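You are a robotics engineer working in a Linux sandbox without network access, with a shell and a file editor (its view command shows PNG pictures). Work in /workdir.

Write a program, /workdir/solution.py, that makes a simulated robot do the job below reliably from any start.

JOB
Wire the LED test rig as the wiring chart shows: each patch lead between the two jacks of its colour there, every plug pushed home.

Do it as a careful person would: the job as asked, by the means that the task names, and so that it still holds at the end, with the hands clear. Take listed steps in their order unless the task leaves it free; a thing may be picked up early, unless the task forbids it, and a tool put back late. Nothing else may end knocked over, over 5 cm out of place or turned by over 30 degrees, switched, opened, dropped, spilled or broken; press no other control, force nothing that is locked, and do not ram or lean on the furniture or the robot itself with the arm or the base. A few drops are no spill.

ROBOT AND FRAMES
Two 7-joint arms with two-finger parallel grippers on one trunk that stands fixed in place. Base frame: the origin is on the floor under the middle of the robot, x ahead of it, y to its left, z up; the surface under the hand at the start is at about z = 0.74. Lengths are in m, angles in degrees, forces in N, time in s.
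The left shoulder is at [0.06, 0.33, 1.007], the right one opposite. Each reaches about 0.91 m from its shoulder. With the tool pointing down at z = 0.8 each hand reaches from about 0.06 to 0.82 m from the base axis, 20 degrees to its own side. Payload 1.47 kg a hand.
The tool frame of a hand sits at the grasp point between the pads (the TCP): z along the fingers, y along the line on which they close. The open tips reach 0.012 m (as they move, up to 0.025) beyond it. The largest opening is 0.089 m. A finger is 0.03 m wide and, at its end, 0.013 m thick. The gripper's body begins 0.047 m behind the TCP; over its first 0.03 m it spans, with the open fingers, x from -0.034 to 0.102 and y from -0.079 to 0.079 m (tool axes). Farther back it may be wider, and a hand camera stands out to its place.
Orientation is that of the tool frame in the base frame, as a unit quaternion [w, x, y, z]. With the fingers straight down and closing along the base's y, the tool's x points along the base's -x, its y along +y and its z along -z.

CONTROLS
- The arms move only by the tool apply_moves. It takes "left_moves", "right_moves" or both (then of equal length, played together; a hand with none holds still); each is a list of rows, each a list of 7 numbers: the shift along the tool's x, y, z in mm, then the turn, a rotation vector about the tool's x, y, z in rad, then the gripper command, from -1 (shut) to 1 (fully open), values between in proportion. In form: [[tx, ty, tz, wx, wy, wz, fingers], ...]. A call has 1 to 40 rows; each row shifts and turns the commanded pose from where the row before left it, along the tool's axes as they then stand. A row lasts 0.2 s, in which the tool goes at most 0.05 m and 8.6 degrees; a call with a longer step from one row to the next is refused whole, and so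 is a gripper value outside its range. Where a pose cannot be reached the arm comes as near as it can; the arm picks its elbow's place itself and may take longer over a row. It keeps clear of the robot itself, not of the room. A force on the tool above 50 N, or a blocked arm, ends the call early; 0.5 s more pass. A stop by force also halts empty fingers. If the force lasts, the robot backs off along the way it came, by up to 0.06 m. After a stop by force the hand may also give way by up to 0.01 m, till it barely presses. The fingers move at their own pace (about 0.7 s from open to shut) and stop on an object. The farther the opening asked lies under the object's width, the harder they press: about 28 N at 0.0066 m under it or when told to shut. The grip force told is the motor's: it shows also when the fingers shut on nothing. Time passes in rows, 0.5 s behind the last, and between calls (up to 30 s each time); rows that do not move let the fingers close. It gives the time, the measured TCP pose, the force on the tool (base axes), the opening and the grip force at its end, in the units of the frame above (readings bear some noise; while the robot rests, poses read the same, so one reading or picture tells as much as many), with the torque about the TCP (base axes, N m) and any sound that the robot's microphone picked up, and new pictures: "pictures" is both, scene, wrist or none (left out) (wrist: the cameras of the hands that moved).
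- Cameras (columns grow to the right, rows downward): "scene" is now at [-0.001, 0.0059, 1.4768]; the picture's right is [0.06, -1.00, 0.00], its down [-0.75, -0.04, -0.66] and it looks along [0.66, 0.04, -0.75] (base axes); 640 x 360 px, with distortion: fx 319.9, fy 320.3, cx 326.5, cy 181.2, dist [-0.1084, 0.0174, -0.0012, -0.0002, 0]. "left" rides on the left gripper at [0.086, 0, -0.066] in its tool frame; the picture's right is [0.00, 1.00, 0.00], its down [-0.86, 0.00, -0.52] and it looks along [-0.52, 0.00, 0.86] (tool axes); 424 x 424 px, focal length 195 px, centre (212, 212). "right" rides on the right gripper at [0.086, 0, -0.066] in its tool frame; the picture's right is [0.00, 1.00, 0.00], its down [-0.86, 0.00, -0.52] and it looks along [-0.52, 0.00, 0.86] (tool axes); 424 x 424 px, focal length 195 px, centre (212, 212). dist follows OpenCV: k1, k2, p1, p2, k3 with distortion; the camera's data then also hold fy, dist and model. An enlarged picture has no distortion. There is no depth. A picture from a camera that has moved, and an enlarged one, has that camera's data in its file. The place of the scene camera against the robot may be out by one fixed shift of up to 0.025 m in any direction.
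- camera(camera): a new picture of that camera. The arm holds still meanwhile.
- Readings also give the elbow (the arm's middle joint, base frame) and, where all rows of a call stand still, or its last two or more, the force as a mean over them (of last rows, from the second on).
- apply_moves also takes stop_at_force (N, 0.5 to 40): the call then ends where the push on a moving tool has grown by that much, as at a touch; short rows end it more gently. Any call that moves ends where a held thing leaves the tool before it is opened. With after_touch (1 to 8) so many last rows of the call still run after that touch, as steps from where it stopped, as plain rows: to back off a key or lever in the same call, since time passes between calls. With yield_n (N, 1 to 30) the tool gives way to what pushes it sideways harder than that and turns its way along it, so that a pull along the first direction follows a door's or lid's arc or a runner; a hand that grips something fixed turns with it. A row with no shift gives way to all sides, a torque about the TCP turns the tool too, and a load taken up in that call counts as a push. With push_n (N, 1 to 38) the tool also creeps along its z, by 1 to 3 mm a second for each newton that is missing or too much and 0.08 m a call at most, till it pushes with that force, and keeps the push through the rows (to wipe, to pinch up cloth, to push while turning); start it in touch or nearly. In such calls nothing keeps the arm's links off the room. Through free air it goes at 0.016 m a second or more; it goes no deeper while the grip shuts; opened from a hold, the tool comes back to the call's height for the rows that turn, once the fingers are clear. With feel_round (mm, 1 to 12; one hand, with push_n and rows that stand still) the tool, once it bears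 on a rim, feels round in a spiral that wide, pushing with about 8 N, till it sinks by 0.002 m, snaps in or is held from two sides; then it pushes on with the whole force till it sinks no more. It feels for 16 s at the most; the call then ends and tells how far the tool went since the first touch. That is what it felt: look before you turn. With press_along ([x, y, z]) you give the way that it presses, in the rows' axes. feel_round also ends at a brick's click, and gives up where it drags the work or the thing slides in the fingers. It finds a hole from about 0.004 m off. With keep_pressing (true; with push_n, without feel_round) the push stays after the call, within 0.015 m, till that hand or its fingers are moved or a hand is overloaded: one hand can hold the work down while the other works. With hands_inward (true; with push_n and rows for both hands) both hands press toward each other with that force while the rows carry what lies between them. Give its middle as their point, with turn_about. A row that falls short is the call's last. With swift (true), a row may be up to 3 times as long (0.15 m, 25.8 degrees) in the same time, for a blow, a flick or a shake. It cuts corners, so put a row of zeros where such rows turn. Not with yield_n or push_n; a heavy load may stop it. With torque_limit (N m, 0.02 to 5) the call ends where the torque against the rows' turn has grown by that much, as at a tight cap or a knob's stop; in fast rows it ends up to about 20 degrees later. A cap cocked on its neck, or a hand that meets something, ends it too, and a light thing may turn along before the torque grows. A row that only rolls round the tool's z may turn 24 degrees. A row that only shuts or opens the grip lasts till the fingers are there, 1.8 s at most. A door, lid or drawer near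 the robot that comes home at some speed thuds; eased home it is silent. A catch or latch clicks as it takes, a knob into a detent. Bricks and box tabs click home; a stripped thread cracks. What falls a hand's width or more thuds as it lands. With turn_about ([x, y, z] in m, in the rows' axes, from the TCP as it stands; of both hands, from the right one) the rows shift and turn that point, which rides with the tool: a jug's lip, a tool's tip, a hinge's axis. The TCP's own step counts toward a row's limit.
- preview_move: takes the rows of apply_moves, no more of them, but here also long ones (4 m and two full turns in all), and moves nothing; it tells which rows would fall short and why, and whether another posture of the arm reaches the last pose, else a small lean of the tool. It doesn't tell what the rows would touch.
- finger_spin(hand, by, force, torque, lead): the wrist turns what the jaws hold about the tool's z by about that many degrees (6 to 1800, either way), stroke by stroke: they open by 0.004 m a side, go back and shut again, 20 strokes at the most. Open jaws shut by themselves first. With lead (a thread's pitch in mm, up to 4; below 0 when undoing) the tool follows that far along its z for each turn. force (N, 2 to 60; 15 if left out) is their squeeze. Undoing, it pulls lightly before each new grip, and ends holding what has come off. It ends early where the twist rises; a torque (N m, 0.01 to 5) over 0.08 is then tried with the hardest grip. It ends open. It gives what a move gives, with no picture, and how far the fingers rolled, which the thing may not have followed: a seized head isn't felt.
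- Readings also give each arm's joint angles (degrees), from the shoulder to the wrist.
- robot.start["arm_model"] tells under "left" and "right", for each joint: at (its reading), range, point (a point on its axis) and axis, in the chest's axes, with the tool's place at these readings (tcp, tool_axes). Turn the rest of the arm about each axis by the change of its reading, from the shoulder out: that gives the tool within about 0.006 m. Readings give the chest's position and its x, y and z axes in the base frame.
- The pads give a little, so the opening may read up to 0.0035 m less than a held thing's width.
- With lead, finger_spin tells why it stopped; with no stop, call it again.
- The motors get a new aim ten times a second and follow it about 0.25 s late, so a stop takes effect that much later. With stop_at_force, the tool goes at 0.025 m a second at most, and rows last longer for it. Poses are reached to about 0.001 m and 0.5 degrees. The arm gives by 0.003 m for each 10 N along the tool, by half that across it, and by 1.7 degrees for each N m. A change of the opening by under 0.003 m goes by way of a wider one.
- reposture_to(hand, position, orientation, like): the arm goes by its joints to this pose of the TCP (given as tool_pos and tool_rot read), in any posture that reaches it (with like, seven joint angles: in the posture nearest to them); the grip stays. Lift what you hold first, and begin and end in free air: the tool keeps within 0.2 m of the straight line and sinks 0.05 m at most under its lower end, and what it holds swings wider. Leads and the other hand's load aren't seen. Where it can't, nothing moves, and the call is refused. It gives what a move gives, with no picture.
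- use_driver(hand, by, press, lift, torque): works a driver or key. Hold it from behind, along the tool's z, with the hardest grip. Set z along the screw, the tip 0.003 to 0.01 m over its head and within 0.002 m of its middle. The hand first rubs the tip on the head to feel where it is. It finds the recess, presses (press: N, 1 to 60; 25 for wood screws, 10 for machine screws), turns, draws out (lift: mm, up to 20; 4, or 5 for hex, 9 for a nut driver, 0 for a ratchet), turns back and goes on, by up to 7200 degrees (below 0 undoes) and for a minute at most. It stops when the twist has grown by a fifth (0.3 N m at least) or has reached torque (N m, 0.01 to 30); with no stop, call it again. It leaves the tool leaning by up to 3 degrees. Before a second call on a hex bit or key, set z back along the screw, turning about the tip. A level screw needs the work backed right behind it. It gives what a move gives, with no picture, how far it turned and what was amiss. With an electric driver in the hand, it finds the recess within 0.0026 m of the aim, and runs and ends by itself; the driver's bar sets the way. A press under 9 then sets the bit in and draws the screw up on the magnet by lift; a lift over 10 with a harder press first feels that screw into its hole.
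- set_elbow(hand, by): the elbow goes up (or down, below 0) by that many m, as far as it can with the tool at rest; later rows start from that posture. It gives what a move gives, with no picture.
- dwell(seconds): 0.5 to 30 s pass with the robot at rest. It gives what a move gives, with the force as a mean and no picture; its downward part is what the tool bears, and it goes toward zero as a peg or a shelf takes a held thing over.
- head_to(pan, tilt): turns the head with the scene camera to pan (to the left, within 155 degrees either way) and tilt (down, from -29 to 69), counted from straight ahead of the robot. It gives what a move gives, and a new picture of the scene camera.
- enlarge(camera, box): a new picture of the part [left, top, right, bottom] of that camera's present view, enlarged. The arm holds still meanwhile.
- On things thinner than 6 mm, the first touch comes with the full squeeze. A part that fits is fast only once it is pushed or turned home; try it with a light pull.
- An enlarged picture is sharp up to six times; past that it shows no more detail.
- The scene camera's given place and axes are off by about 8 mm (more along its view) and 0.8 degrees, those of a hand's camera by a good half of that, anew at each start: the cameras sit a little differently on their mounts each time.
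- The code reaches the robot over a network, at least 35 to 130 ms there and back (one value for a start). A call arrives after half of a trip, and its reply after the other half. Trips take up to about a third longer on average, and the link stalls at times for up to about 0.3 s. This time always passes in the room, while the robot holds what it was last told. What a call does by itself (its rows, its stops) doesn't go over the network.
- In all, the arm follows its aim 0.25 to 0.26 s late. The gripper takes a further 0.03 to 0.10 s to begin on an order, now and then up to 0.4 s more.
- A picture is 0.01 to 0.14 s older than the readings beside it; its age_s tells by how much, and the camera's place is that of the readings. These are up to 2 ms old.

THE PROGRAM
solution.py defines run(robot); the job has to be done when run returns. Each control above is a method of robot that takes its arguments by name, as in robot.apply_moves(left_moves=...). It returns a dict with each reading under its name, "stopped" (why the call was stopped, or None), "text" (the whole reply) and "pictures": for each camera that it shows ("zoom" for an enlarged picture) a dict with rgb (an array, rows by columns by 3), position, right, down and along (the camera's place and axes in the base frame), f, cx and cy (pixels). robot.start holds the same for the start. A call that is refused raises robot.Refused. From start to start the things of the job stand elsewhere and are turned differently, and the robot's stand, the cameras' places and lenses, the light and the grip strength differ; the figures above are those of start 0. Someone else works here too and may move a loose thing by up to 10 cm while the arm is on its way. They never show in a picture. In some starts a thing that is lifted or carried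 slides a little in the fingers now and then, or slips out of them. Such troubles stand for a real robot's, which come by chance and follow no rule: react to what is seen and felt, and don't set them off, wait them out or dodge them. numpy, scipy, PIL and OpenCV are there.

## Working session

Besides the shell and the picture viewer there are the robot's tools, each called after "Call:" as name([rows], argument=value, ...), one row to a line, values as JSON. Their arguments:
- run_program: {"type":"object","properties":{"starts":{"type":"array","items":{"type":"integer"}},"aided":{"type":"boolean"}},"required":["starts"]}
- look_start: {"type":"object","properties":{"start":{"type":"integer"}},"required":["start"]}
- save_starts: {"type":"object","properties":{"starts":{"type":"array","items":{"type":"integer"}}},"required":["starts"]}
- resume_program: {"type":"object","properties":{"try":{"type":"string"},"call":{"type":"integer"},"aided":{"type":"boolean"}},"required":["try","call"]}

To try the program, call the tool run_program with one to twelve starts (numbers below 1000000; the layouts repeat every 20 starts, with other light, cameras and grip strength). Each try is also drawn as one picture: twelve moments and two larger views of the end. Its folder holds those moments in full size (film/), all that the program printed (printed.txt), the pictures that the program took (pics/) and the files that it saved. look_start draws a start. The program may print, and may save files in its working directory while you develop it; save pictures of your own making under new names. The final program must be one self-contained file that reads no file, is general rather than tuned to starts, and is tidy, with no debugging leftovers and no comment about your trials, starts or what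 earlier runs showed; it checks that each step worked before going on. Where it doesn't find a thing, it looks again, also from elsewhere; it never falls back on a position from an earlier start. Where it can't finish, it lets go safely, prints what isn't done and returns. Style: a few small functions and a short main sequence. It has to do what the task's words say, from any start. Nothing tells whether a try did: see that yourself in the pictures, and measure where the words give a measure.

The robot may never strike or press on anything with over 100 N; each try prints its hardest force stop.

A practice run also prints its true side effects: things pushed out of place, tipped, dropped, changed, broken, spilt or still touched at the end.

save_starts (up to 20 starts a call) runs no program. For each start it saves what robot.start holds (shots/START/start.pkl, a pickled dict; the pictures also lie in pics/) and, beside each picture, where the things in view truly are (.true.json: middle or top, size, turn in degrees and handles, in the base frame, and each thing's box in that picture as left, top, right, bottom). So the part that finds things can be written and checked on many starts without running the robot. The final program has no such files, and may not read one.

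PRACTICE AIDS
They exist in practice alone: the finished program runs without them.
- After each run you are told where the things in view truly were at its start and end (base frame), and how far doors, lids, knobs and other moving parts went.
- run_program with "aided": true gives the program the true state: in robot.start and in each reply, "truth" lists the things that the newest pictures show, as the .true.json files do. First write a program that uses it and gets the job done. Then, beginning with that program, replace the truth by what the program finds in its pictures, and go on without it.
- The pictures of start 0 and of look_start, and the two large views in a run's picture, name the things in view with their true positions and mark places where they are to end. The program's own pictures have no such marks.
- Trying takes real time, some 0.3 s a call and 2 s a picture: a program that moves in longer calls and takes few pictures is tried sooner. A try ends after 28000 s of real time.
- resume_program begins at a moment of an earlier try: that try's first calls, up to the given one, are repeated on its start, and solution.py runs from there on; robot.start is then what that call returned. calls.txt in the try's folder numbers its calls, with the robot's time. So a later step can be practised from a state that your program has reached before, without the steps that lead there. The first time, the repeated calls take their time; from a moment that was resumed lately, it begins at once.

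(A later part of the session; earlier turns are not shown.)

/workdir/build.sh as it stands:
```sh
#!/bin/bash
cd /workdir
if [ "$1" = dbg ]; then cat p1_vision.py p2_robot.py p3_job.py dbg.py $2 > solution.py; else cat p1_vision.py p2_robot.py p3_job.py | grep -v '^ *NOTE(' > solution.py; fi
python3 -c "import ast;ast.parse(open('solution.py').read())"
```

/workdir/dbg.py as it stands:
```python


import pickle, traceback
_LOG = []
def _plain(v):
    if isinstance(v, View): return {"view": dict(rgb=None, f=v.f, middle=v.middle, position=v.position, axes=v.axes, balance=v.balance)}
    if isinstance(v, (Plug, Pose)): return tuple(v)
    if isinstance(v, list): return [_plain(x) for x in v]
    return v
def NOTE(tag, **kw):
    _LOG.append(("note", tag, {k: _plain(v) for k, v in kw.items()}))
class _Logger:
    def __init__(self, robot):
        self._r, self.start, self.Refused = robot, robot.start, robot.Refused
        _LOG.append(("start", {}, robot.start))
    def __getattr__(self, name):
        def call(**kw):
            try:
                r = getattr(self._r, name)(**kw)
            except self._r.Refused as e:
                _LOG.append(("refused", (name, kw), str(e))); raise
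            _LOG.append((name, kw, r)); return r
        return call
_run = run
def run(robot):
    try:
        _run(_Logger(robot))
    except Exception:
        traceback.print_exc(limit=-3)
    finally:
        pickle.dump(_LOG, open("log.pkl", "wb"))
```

Call:
run_program(starts=[110,111,112,113,114,115,116,117,118,119,120,121])

```text
start 110: the program ran to its end; ended at 476 s after 253 calls; force stops 0; side effects: none; picture: runs/028_start110/film.png
truly, at the start (base frame, m): red patch lead middle [0.491, -0.102, 0.743]; red banana plug middle [0.49, 0.09, 0.746], turned -80.0 degrees; red banana plug middle [0.493, -0.295, 0.746], turned -79.0 degrees; yellow patch lead middle [0.412, -0.09, 0.743]; yellow banana plug middle [0.414, 0.102, 0.746], turned -107.0 degrees; yellow banana plug middle [0.411, -0.283, 0.746], turned -80.0 degrees; green patch lead middle [0.533, -0.11, 0.743]; green banana plug middle [0.527, 0.082, 0.746], turned -75.0 degrees; green banana plug middle [0.54, -0.303, 0.746], turned -71.0 degrees; blue patch lead middle [0.455, -0.128, 0.743]; blue banana plug middle [0.446, 0.065, 0.746], turned -106.0 degrees; blue banana plug middle [0.463, -0.32, 0.746], turned -74.0 degrees; heat sink middle [0.495, 0.18, 0.791], turned -90.0 degrees; smoothing capacitor middle [0.415, 0.176, 0.765], turned -90.0 degrees; smoothing capacitor middle [0.415, 0.23, 0.765], turned -90.0 degrees; fuse carrier middle [0.495, 0.233, 0.765], turned -90.0 degrees
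truly, at the end (base frame, m): red patch lead middle [0.63, -0.049, 0.864]; red banana plug middle [0.596, 0.063, 0.795], turned -9.0 degrees; red banana plug middle [0.596, -0.169, 0.795], turned -173.0 degrees; yellow patch lead middle [0.592, -0.302, 0.834]; yellow banana plug middle [0.596, -0.217, 0.795], turned -14.0 degrees; yellow banana plug middle [0.596, -0.285, 0.795], turned -178.0 degrees; green patch lead middle [0.609, -0.193, 0.858]; green banana plug middle [0.596, -0.053, 0.795], turned -14.0 degrees; green banana plug middle [0.596, -0.333, 0.795], turned -180.0 degrees; blue patch lead middle [0.645, -0.037, 0.861]; blue banana plug middle [0.596, 0.015, 0.795], turned -12.0 degrees; blue banana plug middle [0.596, -0.101, 0.795], turned -170.0 degrees; yellow duster middle [0.349, -0.541, 0.761]; supply chassis middle [0.48, 0.475, 0.774], turned -90.0 degrees; cube relay middle [0.495, 0.284, 0.78], turned -90.0 degrees; square rectifier middle [0.415, 0.284, 0.755], turned -90.0 degrees
All four leads are plugged in.

start 111: the program ran to its end; ended at 556 s after 301 calls; force stops 0; side effects: none; picture: runs/028_start111/film.png
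truly, at the start (base frame, m): red patch lead middle [0.492, -0.09, 0.743]; red banana plug middle [0.487, 0.102, 0.746], turned -80.0 degrees; red banana plug middle [0.496, -0.283, 0.746], turned -78.0 degrees; yellow patch lead middle [0.393, -0.1, 0.743]; yellow banana plug middle [0.382, 0.092, 0.746], turned -103.0 degrees; yellow banana plug middle [0.403, -0.292, 0.746], turned -76.0 degrees; green patch lead middle [0.53, -0.068, 0.743]; green banana plug middle [0.52, 0.124, 0.746], turned -74.0 degrees; green banana plug middle [0.54, -0.261, 0.746], turned -70.0 degrees; blue patch lead middle [0.432, -0.031, 0.743]; blue banana plug middle [0.416, 0.161, 0.746], turned -104.0 degrees; blue banana plug middle [0.449, -0.223, 0.746], turned -72.0 degrees; heat sink middle [0.495, 0.23, 0.791], turned -90.0 degrees; smoothing capacitor middle [0.415, 0.226, 0.765], turned -90.0 degrees; fuse carrier middle [0.495, 0.283, 0.765], turned -90.0 degrees; smoothing capacitor middle [0.415, 0.28, 0.765], turned -90.0 degrees
truly, at the end (base frame, m): red patch lead middle [0.626, -0.005, 0.869]; red banana plug middle [0.596, 0.113, 0.795], turned -10.0 degrees; red banana plug middle [0.596, -0.119, 0.795], turned -171.0 degrees; yellow patch lead middle [0.589, -0.246, 0.821]; yellow banana plug middle [0.596, -0.167, 0.795], turned -15.0 degrees; yellow banana plug middle [0.596, -0.235, 0.795], turned -176.0 degrees; green patch lead middle [0.608, -0.142, 0.857]; green banana plug middle [0.596, -0.003, 0.795], turned -13.0 degrees; green banana plug middle [0.596, -0.283, 0.795], turned -178.0 degrees; blue patch lead middle [0.588, 0.025, 0.809]; blue banana plug middle [0.596, 0.065, 0.795], turned -11.0 degrees; blue banana plug middle [0.596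, -0.051, 0.795], turned -168.0 degrees; yellow duster middle [0.349, -0.491, 0.761]; cube relay middle [0.495, 0.334, 0.78], turned -90.0 degrees; square rectifier middle [0.415, 0.334, 0.755], turned -90.0 degrees; smoothing capacitor middle [0.415, 0.28, 0.765], turned -90.0 degrees
All four leads are plugged in.

start 112: the program ran to its end; ended at 485 s after 271 calls; force stops 0; side effects: none; picture: runs/028_start112/film.png
truly, at the start (base frame, m): red patch lead middle [0.474, -0.062, 0.743]; red banana plug middle [0.474, 0.131, 0.746], turned -81.0 degrees; red banana plug middle [0.473, -0.254, 0.746], turned -79.0 degrees; yellow patch lead middle [0.412, -0.095, 0.743]; yellow banana plug middle [0.409, 0.097, 0.746], turned -106.0 degrees; yellow banana plug middle [0.414, -0.288, 0.746], turned -79.0 degrees; green patch lead middle [0.531, -0.039, 0.743]; green banana plug middle [0.543, 0.153, 0.746], turned -80.0 degrees; green banana plug middle [0.519, -0.231, 0.746], turned -76.0 degrees; blue patch lead middle [0.433, -0.031, 0.743]; blue banana plug middle [0.431, 0.162, 0.746], turned -108.0 degrees; blue banana plug middle [0.434, -0.223, 0.746], turned -76.0 degrees; heat sink middle [0.495, 0.23, 0.791], turned -90.0 degrees; smoothing capacitor middle [0.415, 0.226, 0.765], turned -90.0 degrees; smoothing capacitor middle [0.415, 0.28, 0.765], turned -90.0 degrees; fuse carrier middle [0.495, 0.283, 0.765], turned -90.0 degrees
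truly, at the end (base frame, m): red patch lead middle [0.631, 0.0, 0.862]; red banana plug middle [0.596, 0.113, 0.795], turned -9.0 degrees; red banana plug middle [0.596, -0.119, 0.795], turned -171.0 degrees; yellow patch lead middle [0.588, -0.245, 0.821]; yellow banana plug middle [0.596, -0.167, 0.795], turned -15.0 degrees; yellow banana plug middle [0.596, -0.235, 0.795], turned -176.0 degrees; green patch lead middle [0.61, -0.142, 0.857]; green banana plug middle [0.596, -0.003, 0.795], turned -12.0 degrees; green banana plug middle [0.596, -0.283, 0.795], turned -177.0 degrees; blue patch lead middle [0.649, 0.012, 0.852]; blue banana plug middle [0.596, 0.065, 0.795], turned -11.0 degrees; blue banana plug middle [0.596, -0.051, 0.795], turned -169.0 degrees; yellow duster middle [0.349, -0.491, 0.761]; cube relay middle [0.495, 0.334, 0.78], turned -90.0 degrees; square rectifier middle [0.415, 0.334, 0.755], turned -90.0 degrees; smoothing capacitor middle [0.415, 0.28, 0.765], turned -90.0 degrees
All four leads are plugged in.

start 113: the program ran to its end; ended at 546 s after 311 calls; force stops 0; side effects: none; picture: runs/028_start113/film.png
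truly, at the start (base frame, m): red patch lead middle [0.539, -0.145, 0.743]; red banana plug middle [0.534, 0.047, 0.746], turned -80.0 degrees; red banana plug middle [0.543, -0.338, 0.746], turned -78.0 degrees; yellow patch lead middle [0.446, -0.088, 0.743]; yellow banana plug middle [0.436, 0.104, 0.746], turned -103.0 degrees; yellow banana plug middle [0.456, -0.28, 0.746], turned -76.0 degrees; green patch lead middle [0.582, -0.11, 0.743]; green banana plug middle [0.579, 0.082, 0.746], turned -76.0 degrees; green banana plug middle [0.584, -0.303, 0.746], turned -72.0 degrees; blue patch lead middle [0.487, -0.148, 0.743]; blue banana plug middle [0.468, 0.043, 0.746], turned -103.0 degrees; blue banana plug middle [0.506, -0.34, 0.746], turned -71.0 degrees; smoothing capacitor middle [0.465, 0.176, 0.765], turned -90.0 degrees; heat sink middle [0.545, 0.18, 0.791], turned -90.0 degrees; smoothing capacitor middle [0.465, 0.23, 0.765], turned -90.0 degrees; fuse carrier middle [0.545, 0.233, 0.765], turned -90.0 degrees
truly, at the end (base frame, m): red patch lead middle [0.684, -0.049, 0.858]; red banana plug middle [0.646, 0.063, 0.795], turned -9.0 degrees; red banana plug middle [0.646, -0.169, 0.795], turned -174.0 degrees; yellow patch lead middle [0.639, -0.296, 0.821]; yellow banana plug middle [0.646, -0.217, 0.795], turned -15.0 degrees; yellow banana plug middle [0.646, -0.285, 0.795], turned -179.0 degrees; green patch lead middle [0.659, -0.192, 0.858]; green banana plug middle [0.646, -0.053, 0.795], turned -13.0 degrees; green banana plug middle [0.646, -0.333, 0.795], turned 179.0 degrees; blue patch lead middle [0.679, -0.02, 0.858]; blue banana plug middle [0.646, 0.015, 0.795], turned -10.0 degrees; blue banana plug middle [0.646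, -0.101, 0.795], turned -172.0 degrees; yellow duster middle [0.399, -0.541, 0.761]; square rectifier middle [0.465, 0.284, 0.755], turned -90.0 degrees; supply chassis middle [0.53, 0.475, 0.774], turned -90.0 degrees; cube relay middle [0.545, 0.284, 0.78], turned -90.0 degrees
All four leads are plugged in.

start 114: the program ran to its end; ended at 524 s after 283 calls; force stops 0; side effects: none; picture: runs/028_start114/film.png
truly, at the start (base frame, m): red patch lead middle [0.548, -0.029, 0.743]; red banana plug middle [0.548, 0.164, 0.746], turned -81.0 degrees; red banana plug middle [0.547, -0.221, 0.746], turned -79.0 degrees; yellow patch lead middle [0.434, -0.03, 0.743]; yellow banana plug middle [0.435, 0.163, 0.746], turned -107.0 degrees; yellow banana plug middle [0.433, -0.222, 0.746], turned -80.0 degrees; green patch lead middle [0.579, -0.038, 0.743]; green banana plug middle [0.579, 0.155, 0.746], turned -77.0 degrees; green banana plug middle [0.579, -0.23, 0.746], turned -73.0 degrees; blue patch lead middle [0.474, 0.015, 0.743]; blue banana plug middle [0.476, 0.208, 0.746], turned -109.0 degrees; blue banana plug middle [0.472, -0.177, 0.746], turned -77.0 degrees; heat sink middle [0.545, 0.28, 0.791], turned -90.0 degrees; smoothing capacitor middle [0.465, 0.276, 0.765], turned -90.0 degrees; smoothing capacitor middle [0.465, 0.33, 0.765], turned -90.0 degrees; fuse carrier middle [0.545, 0.333, 0.765], turned -90.0 degrees
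truly, at the end (base frame, m): red patch lead middle [0.675, 0.045, 0.871]; red banana plug middle [0.646, 0.163, 0.795], turned -6.0 degrees; red banana plug middle [0.646, -0.069, 0.795], turned -170.0 degrees; yellow patch lead middle [0.639, -0.196, 0.821]; yellow banana plug middle [0.646, -0.117, 0.795], turned -15.0 degrees; yellow banana plug middle [0.646, -0.185, 0.795], turned -175.0 degrees; green patch lead middle [0.659, -0.092, 0.857]; green banana plug middle [0.646, 0.047, 0.795], turned -11.0 degrees; green banana plug middle [0.646, -0.233, 0.795], turned -176.0 degrees; blue patch lead middle [0.637, 0.074, 0.809]; blue banana plug middle [0.646, 0.115, 0.795], turned -7.0 degrees; blue banana plug middle [0.646, -0.001, 0.795], turned -168.0 degrees; yellow duster middle [0.399, -0.441, 0.761]; square rectifier middle [0.465, 0.384, 0.755], turned -90.0 degrees; smoothing capacitor middle [0.465, 0.33, 0.765], turned -90.0 degrees; cube relay middle [0.545, 0.384, 0.78], turned -90.0 degrees
All four leads are plugged in.

start 115: the program ran to its end; ended at 450 s after 244 calls; force stops 0; side effects: none; picture: runs/028_start115/film.png
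truly, at the start (base frame, m): red patch lead middle [0.487, -0.028, 0.743]; red banana plug middle [0.489, 0.165, 0.746], turned -82.0 degrees; red banana plug middle [0.483, -0.22, 0.746], turned -80.0 degrees; yellow patch lead middle [0.396, -0.034, 0.743]; yellow banana plug middle [0.392, 0.158, 0.746], turned -105.0 degrees; yellow banana plug middle [0.401, -0.227, 0.746], turned -78.0 degrees; green patch lead middle [0.54, -0.022, 0.743]; green banana plug middle [0.544, 0.17, 0.746], turned -78.0 degrees; green banana plug middle [0.536, -0.214, 0.746], turned -74.0 degrees; blue patch lead middle [0.444, -0.073, 0.743]; blue banana plug middle [0.439, 0.119, 0.746], turned -107.0 degrees; blue banana plug middle [0.449, -0.265, 0.746], turned -75.0 degrees; heat sink middle [0.495, 0.23, 0.791], turned -90.0 degrees; smoothing capacitor middle [0.415, 0.226, 0.765], turned -90.0 degrees; smoothing capacitor middle [0.415, 0.28, 0.765], turned -90.0 degrees; fuse carrier middle [0.495, 0.283, 0.765], turned -90.0 degrees
truly, at the end (base frame, m): red patch lead middle [0.632, 0.004, 0.857]; red banana plug middle [0.596, 0.113, 0.795], turned -7.0 degrees; red banana plug middle [0.596, -0.119, 0.795], turned -171.0 degrees; yellow patch lead middle [0.592, -0.253, 0.834]; yellow banana plug middle [0.596, -0.167, 0.795], turned -15.0 degrees; yellow banana plug middle [0.596, -0.235, 0.795], turned -177.0 degrees; green patch lead middle [0.611, -0.142, 0.856]; green banana plug middle [0.596, -0.003, 0.795], turned -14.0 degrees; green banana plug middle [0.596, -0.283, 0.795], turned -177.0 degrees; blue patch lead middle [0.627, 0.034, 0.86]; blue banana plug middle [0.596, 0.065, 0.795], turned -10.0 degrees; blue banana plug middle [0.596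, -0.051, 0.795], turned -169.0 degrees; yellow duster middle [0.349, -0.491, 0.761]; cube relay middle [0.495, 0.334, 0.78], turned -90.0 degrees; square rectifier middle [0.415, 0.334, 0.755], turned -90.0 degrees; smoothing capacitor middle [0.415, 0.28, 0.765], turned -90.0 degrees
All four leads are plugged in.

start 116: the program ran to its end; ended at 482 s after 268 calls; force stops 0; side effects: none; picture: runs/028_start116/film.png
truly, at the start (base frame, m): red patch lead middle [0.536, -0.024, 0.743]; red banana plug middle [0.535, 0.169, 0.746], turned -81.0 degrees; red banana plug middle [0.537, -0.216, 0.746], turned -79.0 degrees; yellow patch lead middle [0.446, -0.037, 0.743]; yellow banana plug middle [0.458, 0.155, 0.746], turned -110.0 degrees; yellow banana plug middle [0.434, -0.229, 0.746], turned -83.0 degrees; green patch lead middle [0.584, -0.03, 0.743]; green banana plug middle [0.583, 0.163, 0.746], turned -76.0 degrees; green banana plug middle [0.585, -0.222, 0.746], turned -73.0 degrees; blue patch lead middle [0.492, -0.008, 0.743]; blue banana plug middle [0.493, 0.184, 0.746], turned -109.0 degrees; blue banana plug middle [0.489, -0.201, 0.746], turned -77.0 degrees; smoothing capacitor middle [0.465, 0.276, 0.765], turned -90.0 degrees; heat sink middle [0.545, 0.28, 0.791], turned -90.0 degrees; smoothing capacitor middle [0.465, 0.33, 0.765], turned -90.0 degrees; fuse carrier middle [0.545, 0.333, 0.765], turned -90.0 degrees
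truly, at the end (base frame, m): red patch lead middle [0.682, 0.051, 0.862]; red banana plug middle [0.646, 0.163, 0.795], turned -6.0 degrees; red banana plug middle [0.646, -0.069, 0.795], turned -170.0 degrees; yellow patch lead middle [0.638, -0.196, 0.822]; yellow banana plug middle [0.646, -0.117, 0.795], turned -15.0 degrees; yellow banana plug middle [0.646, -0.185, 0.795], turned -174.0 degrees; green patch lead middle [0.661, -0.092, 0.854]; green banana plug middle [0.646, 0.047, 0.795], turned -10.0 degrees; green banana plug middle [0.646, -0.233, 0.795], turned -177.0 degrees; blue patch lead middle [0.683, 0.076, 0.858]; blue banana plug middle [0.646, 0.115, 0.795], turned -8.0 degrees; blue banana plug middle [0.646, -0.001, 0.795], turned -169.0 degrees; yellow duster middle [0.399, -0.441, 0.761]; square rectifier middle [0.465, 0.384, 0.755], turned -90.0 degrees; smoothing capacitor middle [0.465, 0.33, 0.765], turned -90.0 degrees; cube relay middle [0.545, 0.384, 0.78], turned -90.0 degrees
All four leads are plugged in.

start 117: the program ran to its end; ended at 468 s after 260 calls; force stops 0; side effects: none; picture: runs/028_start117/film.png
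truly, at the start (base frame, m): red patch lead middle [0.491, -0.021, 0.743]; red banana plug middle [0.489, 0.172, 0.746], turned -81.0 degrees; red banana plug middle [0.491, -0.213, 0.746], turned -79.0 degrees; yellow patch lead middle [0.393, -0.017, 0.743]; yellow banana plug middle [0.377, 0.175, 0.746], turned -102.0 degrees; yellow banana plug middle [0.409, -0.209, 0.746], turned -75.0 degrees; green patch lead middle [0.533, -0.029, 0.743]; green banana plug middle [0.526, 0.163, 0.746], turned -75.0 degrees; green banana plug middle [0.539, -0.222, 0.746], turned -71.0 degrees; blue patch lead middle [0.448, -0.014, 0.743]; blue banana plug middle [0.456, 0.179, 0.746], turned -111.0 degrees; blue banana plug middle [0.44, -0.206, 0.746], turned -79.0 degrees; heat sink middle [0.495, 0.28, 0.791], turned -90.0 degrees; smoothing capacitor middle [0.415, 0.276, 0.765], turned -90.0 degrees; smoothing capacitor middle [0.415, 0.33, 0.765], turned -90.0 degrees; fuse carrier middle [0.495, 0.333, 0.765], turned -90.0 degrees
truly, at the end (base frame, m): red patch lead middle [0.601, 0.049, 0.843]; red banana plug middle [0.596, 0.163, 0.795], turned -7.0 degrees; red banana plug middle [0.596, -0.069, 0.795], turned -169.0 degrees; yellow patch lead middle [0.588, -0.194, 0.823]; yellow banana plug middle [0.596, -0.117, 0.795], turned -15.0 degrees; yellow banana plug middle [0.596, -0.185, 0.795], turned -175.0 degrees; green patch lead middle [0.609, -0.092, 0.857]; green banana plug middle [0.596, 0.047, 0.795], turned -12.0 degrees; green banana plug middle [0.596, -0.233, 0.795], turned -176.0 degrees; blue patch lead middle [0.619, 0.059, 0.897]; blue banana plug middle [0.596, 0.115, 0.795], turned -8.0 degrees; blue banana plug middle [0.596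, -0.001, 0.795], turned -167.0 degrees; yellow duster middle [0.348, -0.441, 0.761]; cube relay middle [0.495, 0.384, 0.78], turned -90.0 degrees; square rectifier middle [0.415, 0.384, 0.755], turned -90.0 degrees; smoothing capacitor middle [0.415, 0.33, 0.765], turned -90.0 degrees
All four leads are plugged in.

start 118: the program ran to its end; ended at 447 s after 241 calls; force stops 0; side effects: none; picture: runs/028_start118/film.png
truly, at the start (base frame, m): red patch lead middle [0.483, 0.0, 0.743]; red banana plug middle [0.478, 0.192, 0.746], turned -80.0 degrees; red banana plug middle [0.486, -0.193, 0.746], turned -78.0 degrees; yellow patch lead middle [0.412, 0.02, 0.743]; yellow banana plug middle [0.41, 0.213, 0.746], turned -106.0 degrees; yellow banana plug middle [0.414, -0.172, 0.746], turned -79.0 degrees; green patch lead middle [0.526, 0.008, 0.743]; green banana plug middle [0.533, 0.2, 0.746], turned -79.0 degrees; green banana plug middle [0.518, -0.184, 0.746], turned -75.0 degrees; blue patch lead middle [0.448, -0.018, 0.743]; blue banana plug middle [0.442, 0.174, 0.746], turned -107.0 degrees; blue banana plug middle [0.453, -0.21, 0.746], turned -75.0 degrees; heat sink middle [0.495, 0.28, 0.791], turned -90.0 degrees; smoothing capacitor middle [0.415, 0.276, 0.765], turned -90.0 degrees; smoothing capacitor middle [0.415, 0.33, 0.765], turned -90.0 degrees; fuse carrier middle [0.495, 0.333, 0.765], turned -90.0 degrees
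truly, at the end (base frame, m): red patch lead middle [0.634, 0.053, 0.858]; red banana plug middle [0.596, 0.163, 0.795], turned -6.0 degrees; red banana plug middle [0.596, -0.069, 0.795], turned -170.0 degrees; yellow patch lead middle [0.59, -0.196, 0.821]; yellow banana plug middle [0.596, -0.117, 0.795], turned -16.0 degrees; yellow banana plug middle [0.596, -0.185, 0.795], turned -175.0 degrees; green patch lead middle [0.61, -0.092, 0.857]; green banana plug middle [0.596, 0.047, 0.795], turned -12.0 degrees; green banana plug middle [0.596, -0.233, 0.795], turned -176.0 degrees; blue patch lead middle [0.636, 0.074, 0.856]; blue banana plug middle [0.596, 0.115, 0.795], turned -10.0 degrees; blue banana plug middle [0.596, -0.001, 0.795], turned -167.0 degrees; yellow duster middle [0.349, -0.441, 0.761]; cube relay middle [0.495, 0.384, 0.78], turned -90.0 degrees; square rectifier middle [0.415, 0.384, 0.755], turned -90.0 degrees; smoothing capacitor middle [0.415, 0.33, 0.765], turned -90.0 degrees
All four leads are plugged in.

start 119: the program ran to its end; ended at 496 s after 277 calls; force stops 0; side effects: none; picture: runs/028_start119/film.png
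truly, at the start (base frame, m): red patch lead middle [0.482, 0.037, 0.743]; red banana plug middle [0.476, 0.23, 0.746], turned -79.0 degrees; red banana plug middle [0.488, -0.155, 0.746], turned -77.0 degrees; yellow patch lead middle [0.382, 0.044, 0.743]; yellow banana plug middle [0.376, 0.237, 0.746], turned -105.0 degrees; yellow banana plug middle [0.387, -0.148, 0.746], turned -78.0 degrees; green patch lead middle [0.529, 0.005, 0.743]; green banana plug middle [0.529, 0.198, 0.746], turned -77.0 degrees; green banana plug middle [0.528, -0.187, 0.746], turned -73.0 degrees; blue patch lead middle [0.434, -0.001, 0.743]; blue banana plug middle [0.428, 0.191, 0.746], turned -107.0 degrees; blue banana plug middle [0.439, -0.194, 0.746], turned -75.0 degrees; heat sink middle [0.495, 0.33, 0.791], turned -90.0 degrees; smoothing capacitor middle [0.415, 0.326, 0.765], turned -90.0 degrees; smoothing capacitor middle [0.415, 0.38, 0.765], turned -90.0 degrees; fuse carrier middle [0.495, 0.383, 0.765], turned -90.0 degrees
truly, at the end (base frame, m): red patch lead middle [0.634, 0.103, 0.857]; red banana plug middle [0.596, 0.213, 0.795], turned -4.0 degrees; red banana plug middle [0.596, -0.019, 0.795], turned -168.0 degrees; yellow patch lead middle [0.604, -0.155, 0.837]; yellow banana plug middle [0.596, -0.067, 0.795], turned -15.0 degrees; yellow banana plug middle [0.596, -0.135, 0.795], turned -172.0 degrees; green patch lead middle [0.608, -0.043, 0.857]; green banana plug middle [0.596, 0.097, 0.795], turned -10.0 degrees; green banana plug middle [0.596, -0.183, 0.795], turned -174.0 degrees; blue patch lead middle [0.628, 0.133, 0.858]; blue banana plug middle [0.596, 0.165, 0.795], turned -6.0 degrees; blue banana plug middle [0.596, 0.049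, 0.795], turned -166.0 degrees; smoothing capacitor middle [0.415, 0.38, 0.765], turned -90.0 degrees; yellow duster middle [0.349, -0.391, 0.761]; cube relay middle [0.495, 0.434, 0.78], turned -90.0 degrees; square rectifier middle [0.415, 0.434, 0.755], turned -90.0 degrees
All four leads are plugged in.

start 120: the program ran to its end; ended at 900 s after 497 calls; force stops 0; side effects: none; picture: runs/028_start120/film.png
truly, at the start (base frame, m): red patch lead middle [0.592, 0.003, 0.743]; red banana plug middle [0.594, 0.195, 0.746], turned -82.0 degrees; red banana plug middle [0.59, -0.19, 0.746], turned -80.0 degrees; yellow patch lead middle [0.503, -0.027, 0.743]; yellow banana plug middle [0.508, 0.166, 0.746], turned -108.0 degrees; yellow banana plug middle [0.498, -0.219, 0.746], turned -81.0 degrees; green patch lead middle [0.632, -0.003, 0.743]; green banana plug middle [0.628, 0.19, 0.746], turned -75.0 degrees; green banana plug middle [0.636, -0.195, 0.746], turned -72.0 degrees; blue patch lead middle [0.558, -0.019, 0.743]; blue banana plug middle [0.558, 0.173, 0.746], turned -109.0 degrees; blue banana plug middle [0.556, -0.212, 0.746], turned -77.0 degrees; smoothing capacitor middle [0.515, 0.276, 0.765], turned -90.0 degrees; smoothing capacitor middle [0.515, 0.33, 0.765], turned -90.0 degrees; heat sink middle [0.595, 0.28, 0.791], turned -90.0 degrees; fuse carrier middle [0.595, 0.333, 0.765], turned -90.0 degrees
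truly, at the end (base frame, m): red patch lead middle [0.726, 0.049, 0.872]; red banana plug middle [0.696, 0.163, 0.795], turned -6.0 degrees; red banana plug middle [0.696, -0.069, 0.795], turned -171.0 degrees; yellow patch lead middle [0.689, -0.196, 0.821]; yellow banana plug middle [0.696, -0.117, 0.795], turned -14.0 degrees; yellow banana plug middle [0.696, -0.185, 0.795], turned -174.0 degrees; green patch lead middle [0.706, -0.092, 0.859]; green banana plug middle [0.696, 0.047, 0.795], turned -10.0 degrees; green banana plug middle [0.696, -0.233, 0.795], turned -177.0 degrees; blue patch lead middle [0.684, 0.065, 0.809]; blue banana plug middle [0.696, 0.115, 0.795], turned -76.0 degrees; blue banana plug middle [0.696, -0.001, 0.795], turned -169.0 degrees; yellow duster middle [0.449, -0.441, 0.761]; square rectifier middle [0.515, 0.384, 0.755], turned -90.0 degrees; smoothing capacitor middle [0.515, 0.33, 0.765], turned -90.0 degrees; smoothing capacitor middle [0.515, 0.276, 0.765], turned -90.0 degrees
Trying again: the blue plug did not go in.
Trying again: the blue plug could not be taken.
Trying again: the blue plug could not be taken.
Trying again: the yellow plug was not where it had been seen.
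All four leads are plugged in.

start 121: the program ran to its end; ended at 473 s after 268 calls; force stops 0; side effects: none; picture: runs/028_start121/film.png
truly, at the start (base frame, m): red patch lead middle [0.537, -0.137, 0.743]; red banana plug middle [0.525, 0.055, 0.746], turned -77.0 degrees; red banana plug middle [0.548, -0.329, 0.746], turned -76.0 degrees; yellow patch lead middle [0.446, -0.09, 0.743]; yellow banana plug middle [0.442, 0.103, 0.746], turned -105.0 degrees; yellow banana plug middle [0.451, -0.282, 0.746], turned -78.0 degrees; green patch lead middle [0.59, -0.119, 0.743]; green banana plug middle [0.592, 0.074, 0.746], turned -77.0 degrees; green banana plug middle [0.588, -0.311, 0.746], turned -73.0 degrees; blue patch lead middle [0.488, -0.083, 0.743]; blue banana plug middle [0.488, 0.109, 0.746], turned -109.0 degrees; blue banana plug middle [0.487, -0.276, 0.746], turned -77.0 degrees; smoothing capacitor middle [0.465, 0.176, 0.765], turned -90.0 degrees; heat sink middle [0.545, 0.18, 0.791], turned -90.0 degrees; smoothing capacitor middle [0.465, 0.23, 0.765], turned -90.0 degrees; fuse carrier middle [0.545, 0.233, 0.765], turned -90.0 degrees
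truly, at the end (base frame, m): red patch lead middle [0.651, -0.046, 0.838]; red banana plug middle [0.646, 0.063, 0.795], turned -10.0 degrees; red banana plug middle [0.646, -0.169, 0.795], turned -174.0 degrees; yellow patch lead middle [0.642, -0.302, 0.834]; yellow banana plug middle [0.646, -0.217, 0.795], turned -15.0 degrees; yellow banana plug middle [0.646, -0.285, 0.795], turned -179.0 degrees; green patch lead middle [0.659, -0.192, 0.857]; green banana plug middle [0.646, -0.053, 0.795], turned -13.0 degrees; green banana plug middle [0.646, -0.333, 0.795], turned -180.0 degrees; blue patch lead middle [0.635, -0.025, 0.81]; blue banana plug middle [0.646, 0.015, 0.795], turned -11.0 degrees; blue banana plug middle [0.646, -0.101, 0.795], turned -171.0 degrees; yellow duster middle [0.399, -0.541, 0.761]; square rectifier middle [0.465, 0.284, 0.755], turned -90.0 degrees; supply chassis middle [0.53, 0.475, 0.774], turned -90.0 degrees; cube relay middle [0.545, 0.284, 0.78], turned -90.0 degrees
All four leads are plugged in.
```

View /workdir/runs/028_start120/film.png

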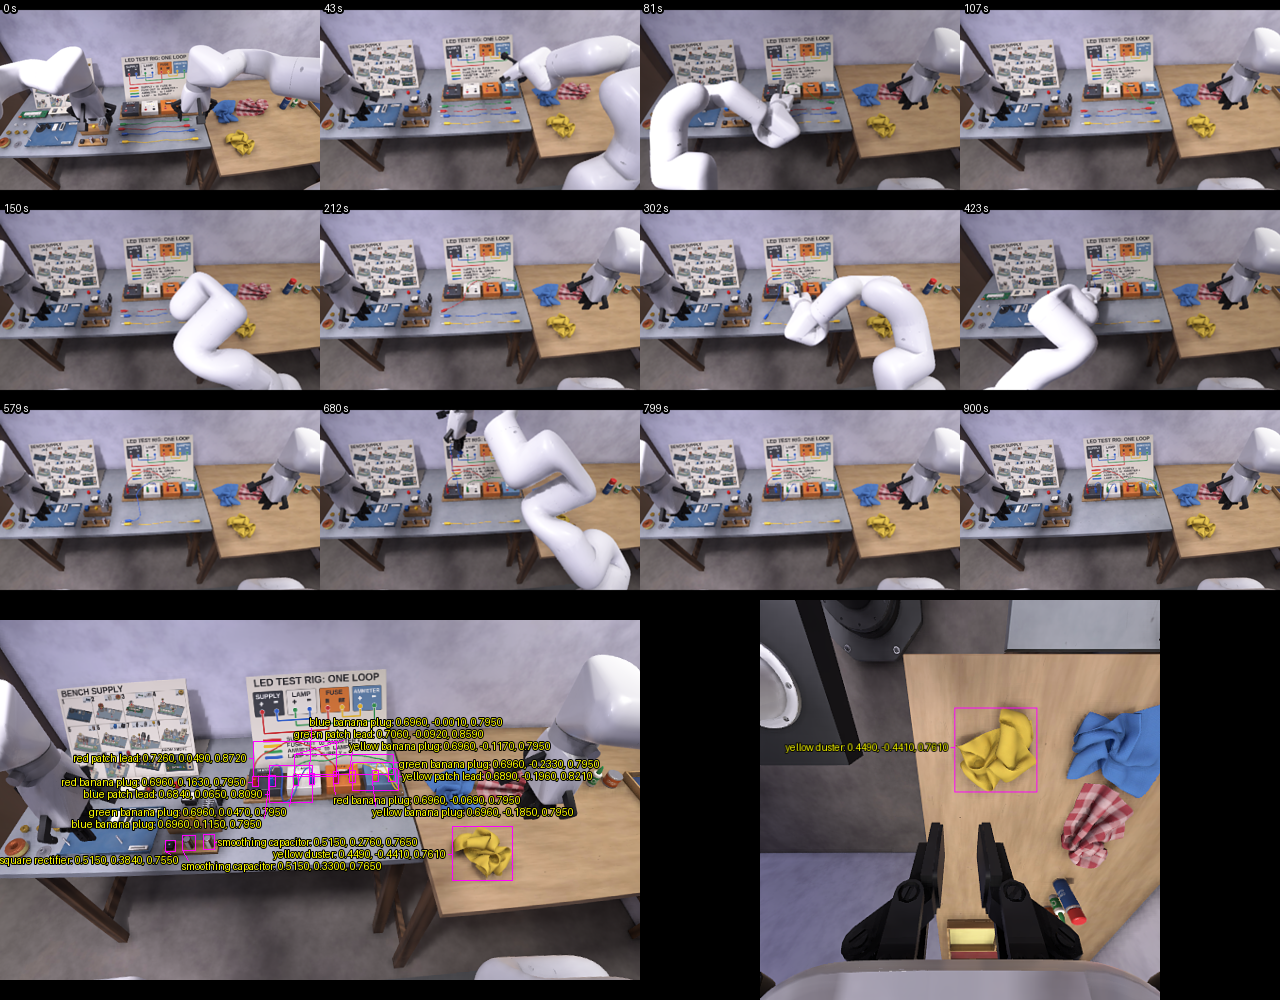

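```bash
cd /workdir && cp solution.py good_v7.py && ls runs/028_start120 runs/028_start120/film | head -40 && ls runs/028_start120/pics | wc -l && head -5 runs/028_start120/calls.txt | cut -c1-250 && for s in $(seq 110 121); do echo $s $(grep -ci "thud" runs/028_start$s/calls.txt) $(grep -ci "snap" runs/028_start$s/calls.txt) $(grep -ci "pop" runs/028_start$s/calls.txt) $(grep -ci "leant" runs/028_start$s/calls.txt); done
```

```text
runs/028_start120:
calls.txt
film
film.png
pics
printed.txt
solution.py

runs/028_start120/film:
00_0s.png
01_43s.png
02_81s.png
03_107s.png
04_150s.png
05_212s.png
06_302s.png
07_423s.png
08_579s.png
09_680s.png
10_799s.png
11_900s.png
212
1 2.2 s reposture_to
2 4.7 s reposture_to
3 5.8 s head_to
4 5.8 s enlarge
5 9.6 s apply_moves
110 0 0 0 0
111 0 0 0 0
112 0 0 0 0
113 0 0 0 0
114 0 0 0 0
115 0 0 0 0
116 0 0 0 0
117 0 0 0 0
118 0 0 0 0
119 0 0 0 0
120 0 0 0 0
121 0 0 0 0
```

```bash
cd /workdir && ls runs/028_start120/pics | grep png | tr '\n' ' '; echo; sed -n 195,330p runs/028_start120/calls.txt | awk '{printf "%s:%s:%s ", $1,$2,substr($4,1,3)}'; cat mont.py
```

```text
000_left.png 000_right.png 000_scene.png 003_scene.png 004_zoom.png 006_left.png 009_left.png 011_left.png 013_left.png 016_left.png 018_left.png 024_right.png 026_right.png 028_right.png 031_right.png 033_right.png 035_right.png 039_scene.png 040_zoom.png 041_zoom.png 042_zoom.png 043_zoom.png 047_zoom.png 049_zoom.png 061_zoom.png 074_zoom.png 075_zoom.png 079_zoom.png 082_zoom.png 093_zoom.png 095_zoom.png 102_zoom.png 116_zoom.png 117_zoom.png 121_zoom.png 123_zoom.png 132_zoom.png 147_zoom.png 148_zoom.png 150_zoom.png 155_zoom.png 159_zoom.png 163_zoom.png 166_zoom.png 168_zoom.png 176_zoom.png 189_zoom.png 190_zoom.png 194_zoom.png 196_zoom.png 206_zoom.png 217_zoom.png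 218_zoom.png 221_zoom.png 223_zoom.png 230_zoom.png 266_zoom.png 307_zoom.png 308_zoom.png 310_zoom.png 313_zoom.png 318_zoom.png 320_zoom.png 332_zoom.png 334_zoom.png 349_zoom.png 351_zoom.png 363_zoom.png 364_zoom.png 366_zoom.png 369_zoom.png 372_zoom.png 377_zoom.png 379_zoom.png 390_zoom.png 392_zoom.png 405_zoom.png 407_zoom.png 415_zoom.png 416_zoom.png 418_zoom.png 422_zoom.png 440_zoom.png 441_zoom.png 444_zoom.png 446_zoom.png 454_zoom.png 465_zoom.png 466_zoom.png 470_zoom.png 472_zoom.png 480_zoom.png 493_zoom.png 494_zoom.png 497_zoom.png 499_zoom.png 506_zoom.png 518_zoom.png 519_zoom.png 522_zoom.png 526_zoom.png 527_zoom.png 530_zoom.png 532_zoom.png 538_zoom.png 549_zoom.png 
195:344.4:app 196:344.5:enl 197:346.5:app 198:348.0:app 199:351.7:app 200:353.2:app 201:354.4:app 202:355.5:app 203:356.6:app 204:360.2:app 205:361.9:app 206:363.1:app 207:364.2:app 208:365.4:app 209:369.1:app 210:370.6:app 211:371.7:app 212:372.9:app 213:374.0:app 214:377.9:app 215:379.4:app 216:380.6:app 217:384.2:app 218:385.8:app 219:386.9:app 220:388.0:app 221:391.3:app 222:393.0:app 223:394.2:app 224:395.3:app 225:396.5:app 226:399.8:app 227:401.9:app 228:403.7:app 229:403.7:enl 230:405.7:app 231:407.2:app 232:408.4:app 233:409.5:app 234:410.7:app 235:414.3:app 236:415.9:app 237:417.0:app 238:418.2:app 239:419.3:app 240:422.7:app 241:424.2:app 242:425.4:app 243:426.5:app 244:430.3:app 245:431.8:app 246:433.0:app 247:436.9:app 248:438.5:app 249:439.6:app 250:440.8:app 251:441.9:app 252:445.5:app 253:447.0:app 254:448.2:app 255:451.5:app 256:453.3:app 257:454.4:app 258:457.6:app 259:459.7:app 260:462.1:app 261:467.7:app 262:469.6:app 263:471.0:app 264:472.9:app 265:474.4:app 266:479.3:rep 267:479.3:enl 268:479.9:enl 269:484.1:app 270:484.2:enl 271:486.3:rep 272:490.5:app 273:490.5:enl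 274:494.1:rep 275:494.9:pre 276:498.2:app 277:498.3:enl 278:500.5:app 279:500.5:enl 280:502.1:app 281:503.2:app 282:504.6:app 283:506.2:app 284:507.5:app 285:509.4:app 286:512.6:app 287:513.9:rep 288:513.9:pre 289:514.0:pre 290:517.3:app 291:517.4:enl 292:519.5:app 293:519.6:enl 294:521.6:app 295:522.8:app 296:523.9:app 297:525.3:app 298:526.6:app 299:528.1:app 300:530.1:app 301:533.2:app 302:535.0:rep 303:535.0:pre 304:535.1:pre 305:535.1:pre 306:539.2:app 307:539.3:enl 308:541.4:app 309:541.5:enl 310:543.1:app 311:544.2:app 312:545.4:app 313:546.5:app 314:547.9:app 315:549.4:app 316:550.7:app 317:552.7:app 318:555.8:app 319:557.8:rep 320:557.8:enl 321:558.4:enl 322:562.3:app 323:562.3:enl 324:564.2:rep 325:568.4:app 326:568.4:enl 327:572.0:rep 328:577.3:app 329:577.3:enl 330:579.5:rep import sys,cv2,numpy as np,glob
# mont.py out cols height files...
out,cols,H=sys.argv[1],int(sys.argv[2]),int(sys.argv[3])
ims=[]
for f in sys.argv[4:]:
    im=cv2.imread(f)
    if im is None: continue
    im=cv2.resize(im,(int(im.shape[1]*H/im.shape[0]),H),interpolation=cv2.INTER_AREA if im.shape[0]>H else cv2.INTER_CUBIC)
    cv2.putText(im,'/'.join(f.split('/')[-1:])[:-4],(3,14),0,0.45,(0,255,255),1); ims.append(im)
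rows=[np.hstack(ims[i:i+cols]) for i in range(0,len(ims),cols)]
W=max(r.shape[1] for r in rows)
cv2.imwrite(out,np.vstack([np.pad(r,((0,0),(0,W-r.shape[1]),(0,0))) for r in rows]))
```

```bash
cd /workdir/runs/028_start120/pics && python3 ../../../mont.py ../../../viz/m.png 5 290 206_zoom.png 221_zoom.png 223_zoom.png 230_zoom.png 266_zoom.png 318_zoom.png 320_zoom.png 332_zoom.png 334_zoom.png 351_zoom.png 377_zoom.png 392_zoom.png 407_zoom.png 418_zoom.png 422_zoom.png 444_zoom.png 454_zoom.png 497_zoom.png 506_zoom.png 522_zoom.png
```

```text
(no output)
```

View /workdir/viz/m.png

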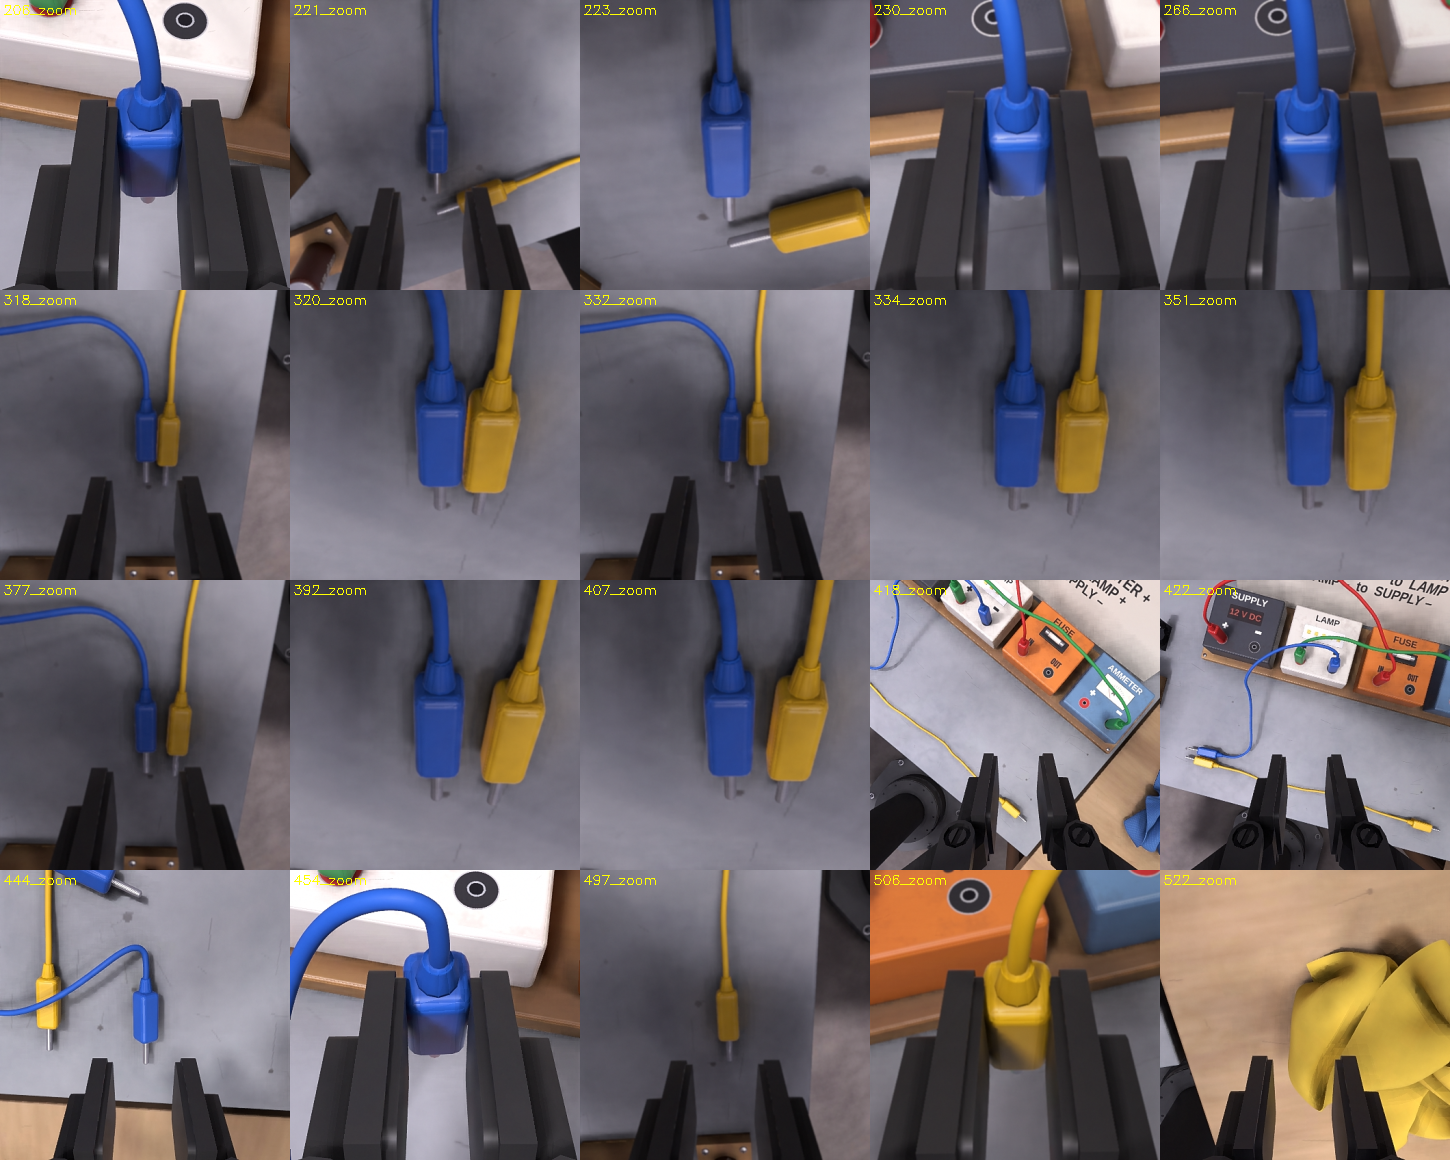

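```bash
cd /workdir && ./build.sh dbg && tail -5 solution.py
```

```text
        _run(_Logger(robot))
    except Exception:
        traceback.print_exc(limit=-3)
    finally:
        pickle.dump(_LOG, open("log.pkl", "wb"))
```

Call:
run_program(starts=[120], aided=true)

```text
start 120: the program ran to its end; ended at 541 s after 302 calls; force stops 0; side effects: none; picture: runs/029_start120/film.png
truly, at the start (base frame, m): red patch lead middle [0.592, 0.003, 0.743]; red banana plug middle [0.594, 0.195, 0.746], turned -82.0 degrees; red banana plug middle [0.59, -0.19, 0.746], turned -80.0 degrees; yellow patch lead middle [0.503, -0.027, 0.743]; yellow banana plug middle [0.508, 0.166, 0.746], turned -108.0 degrees; yellow banana plug middle [0.498, -0.219, 0.746], turned -81.0 degrees; green patch lead middle [0.632, -0.003, 0.743]; green banana plug middle [0.628, 0.19, 0.746], turned -75.0 degrees; green banana plug middle [0.636, -0.195, 0.746], turned -72.0 degrees; blue patch lead middle [0.558, -0.019, 0.743]; blue banana plug middle [0.558, 0.173, 0.746], turned -109.0 degrees; blue banana plug middle [0.556, -0.212, 0.746], turned -77.0 degrees; smoothing capacitor middle [0.515, 0.276, 0.765], turned -90.0 degrees; smoothing capacitor middle [0.515, 0.33, 0.765], turned -90.0 degrees; heat sink middle [0.595, 0.28, 0.791], turned -90.0 degrees; fuse carrier middle [0.595, 0.333, 0.765], turned -90.0 degrees
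truly, at the end (base frame, m): red patch lead middle [0.735, 0.051, 0.859]; red banana plug middle [0.696, 0.163, 0.795], turned -5.0 degrees; red banana plug middle [0.696, -0.069, 0.795], turned -171.0 degrees; yellow patch lead middle [0.689, -0.196, 0.821]; yellow banana plug middle [0.696, -0.117, 0.795], turned -15.0 degrees; yellow banana plug middle [0.696, -0.185, 0.795], turned -174.0 degrees; green patch lead middle [0.708, -0.092, 0.857]; green banana plug middle [0.696, 0.047, 0.795], turned -9.0 degrees; green banana plug middle [0.696, -0.233, 0.795], turned -176.0 degrees; blue patch lead middle [0.739, 0.067, 0.857]; blue banana plug middle [0.696, 0.115, 0.795], turned -7.0 degrees; blue banana plug middle [0.696, -0.001, 0.795], turned -169.0 degrees; yellow duster middle [0.449, -0.441, 0.761]; square rectifier middle [0.515, 0.384, 0.755], turned -90.0 degrees; smoothing capacitor middle [0.515, 0.33, 0.765], turned -90.0 degrees; smoothing capacitor middle [0.515, 0.276, 0.765], turned -90.0 degrees
All four leads are plugged in.
```

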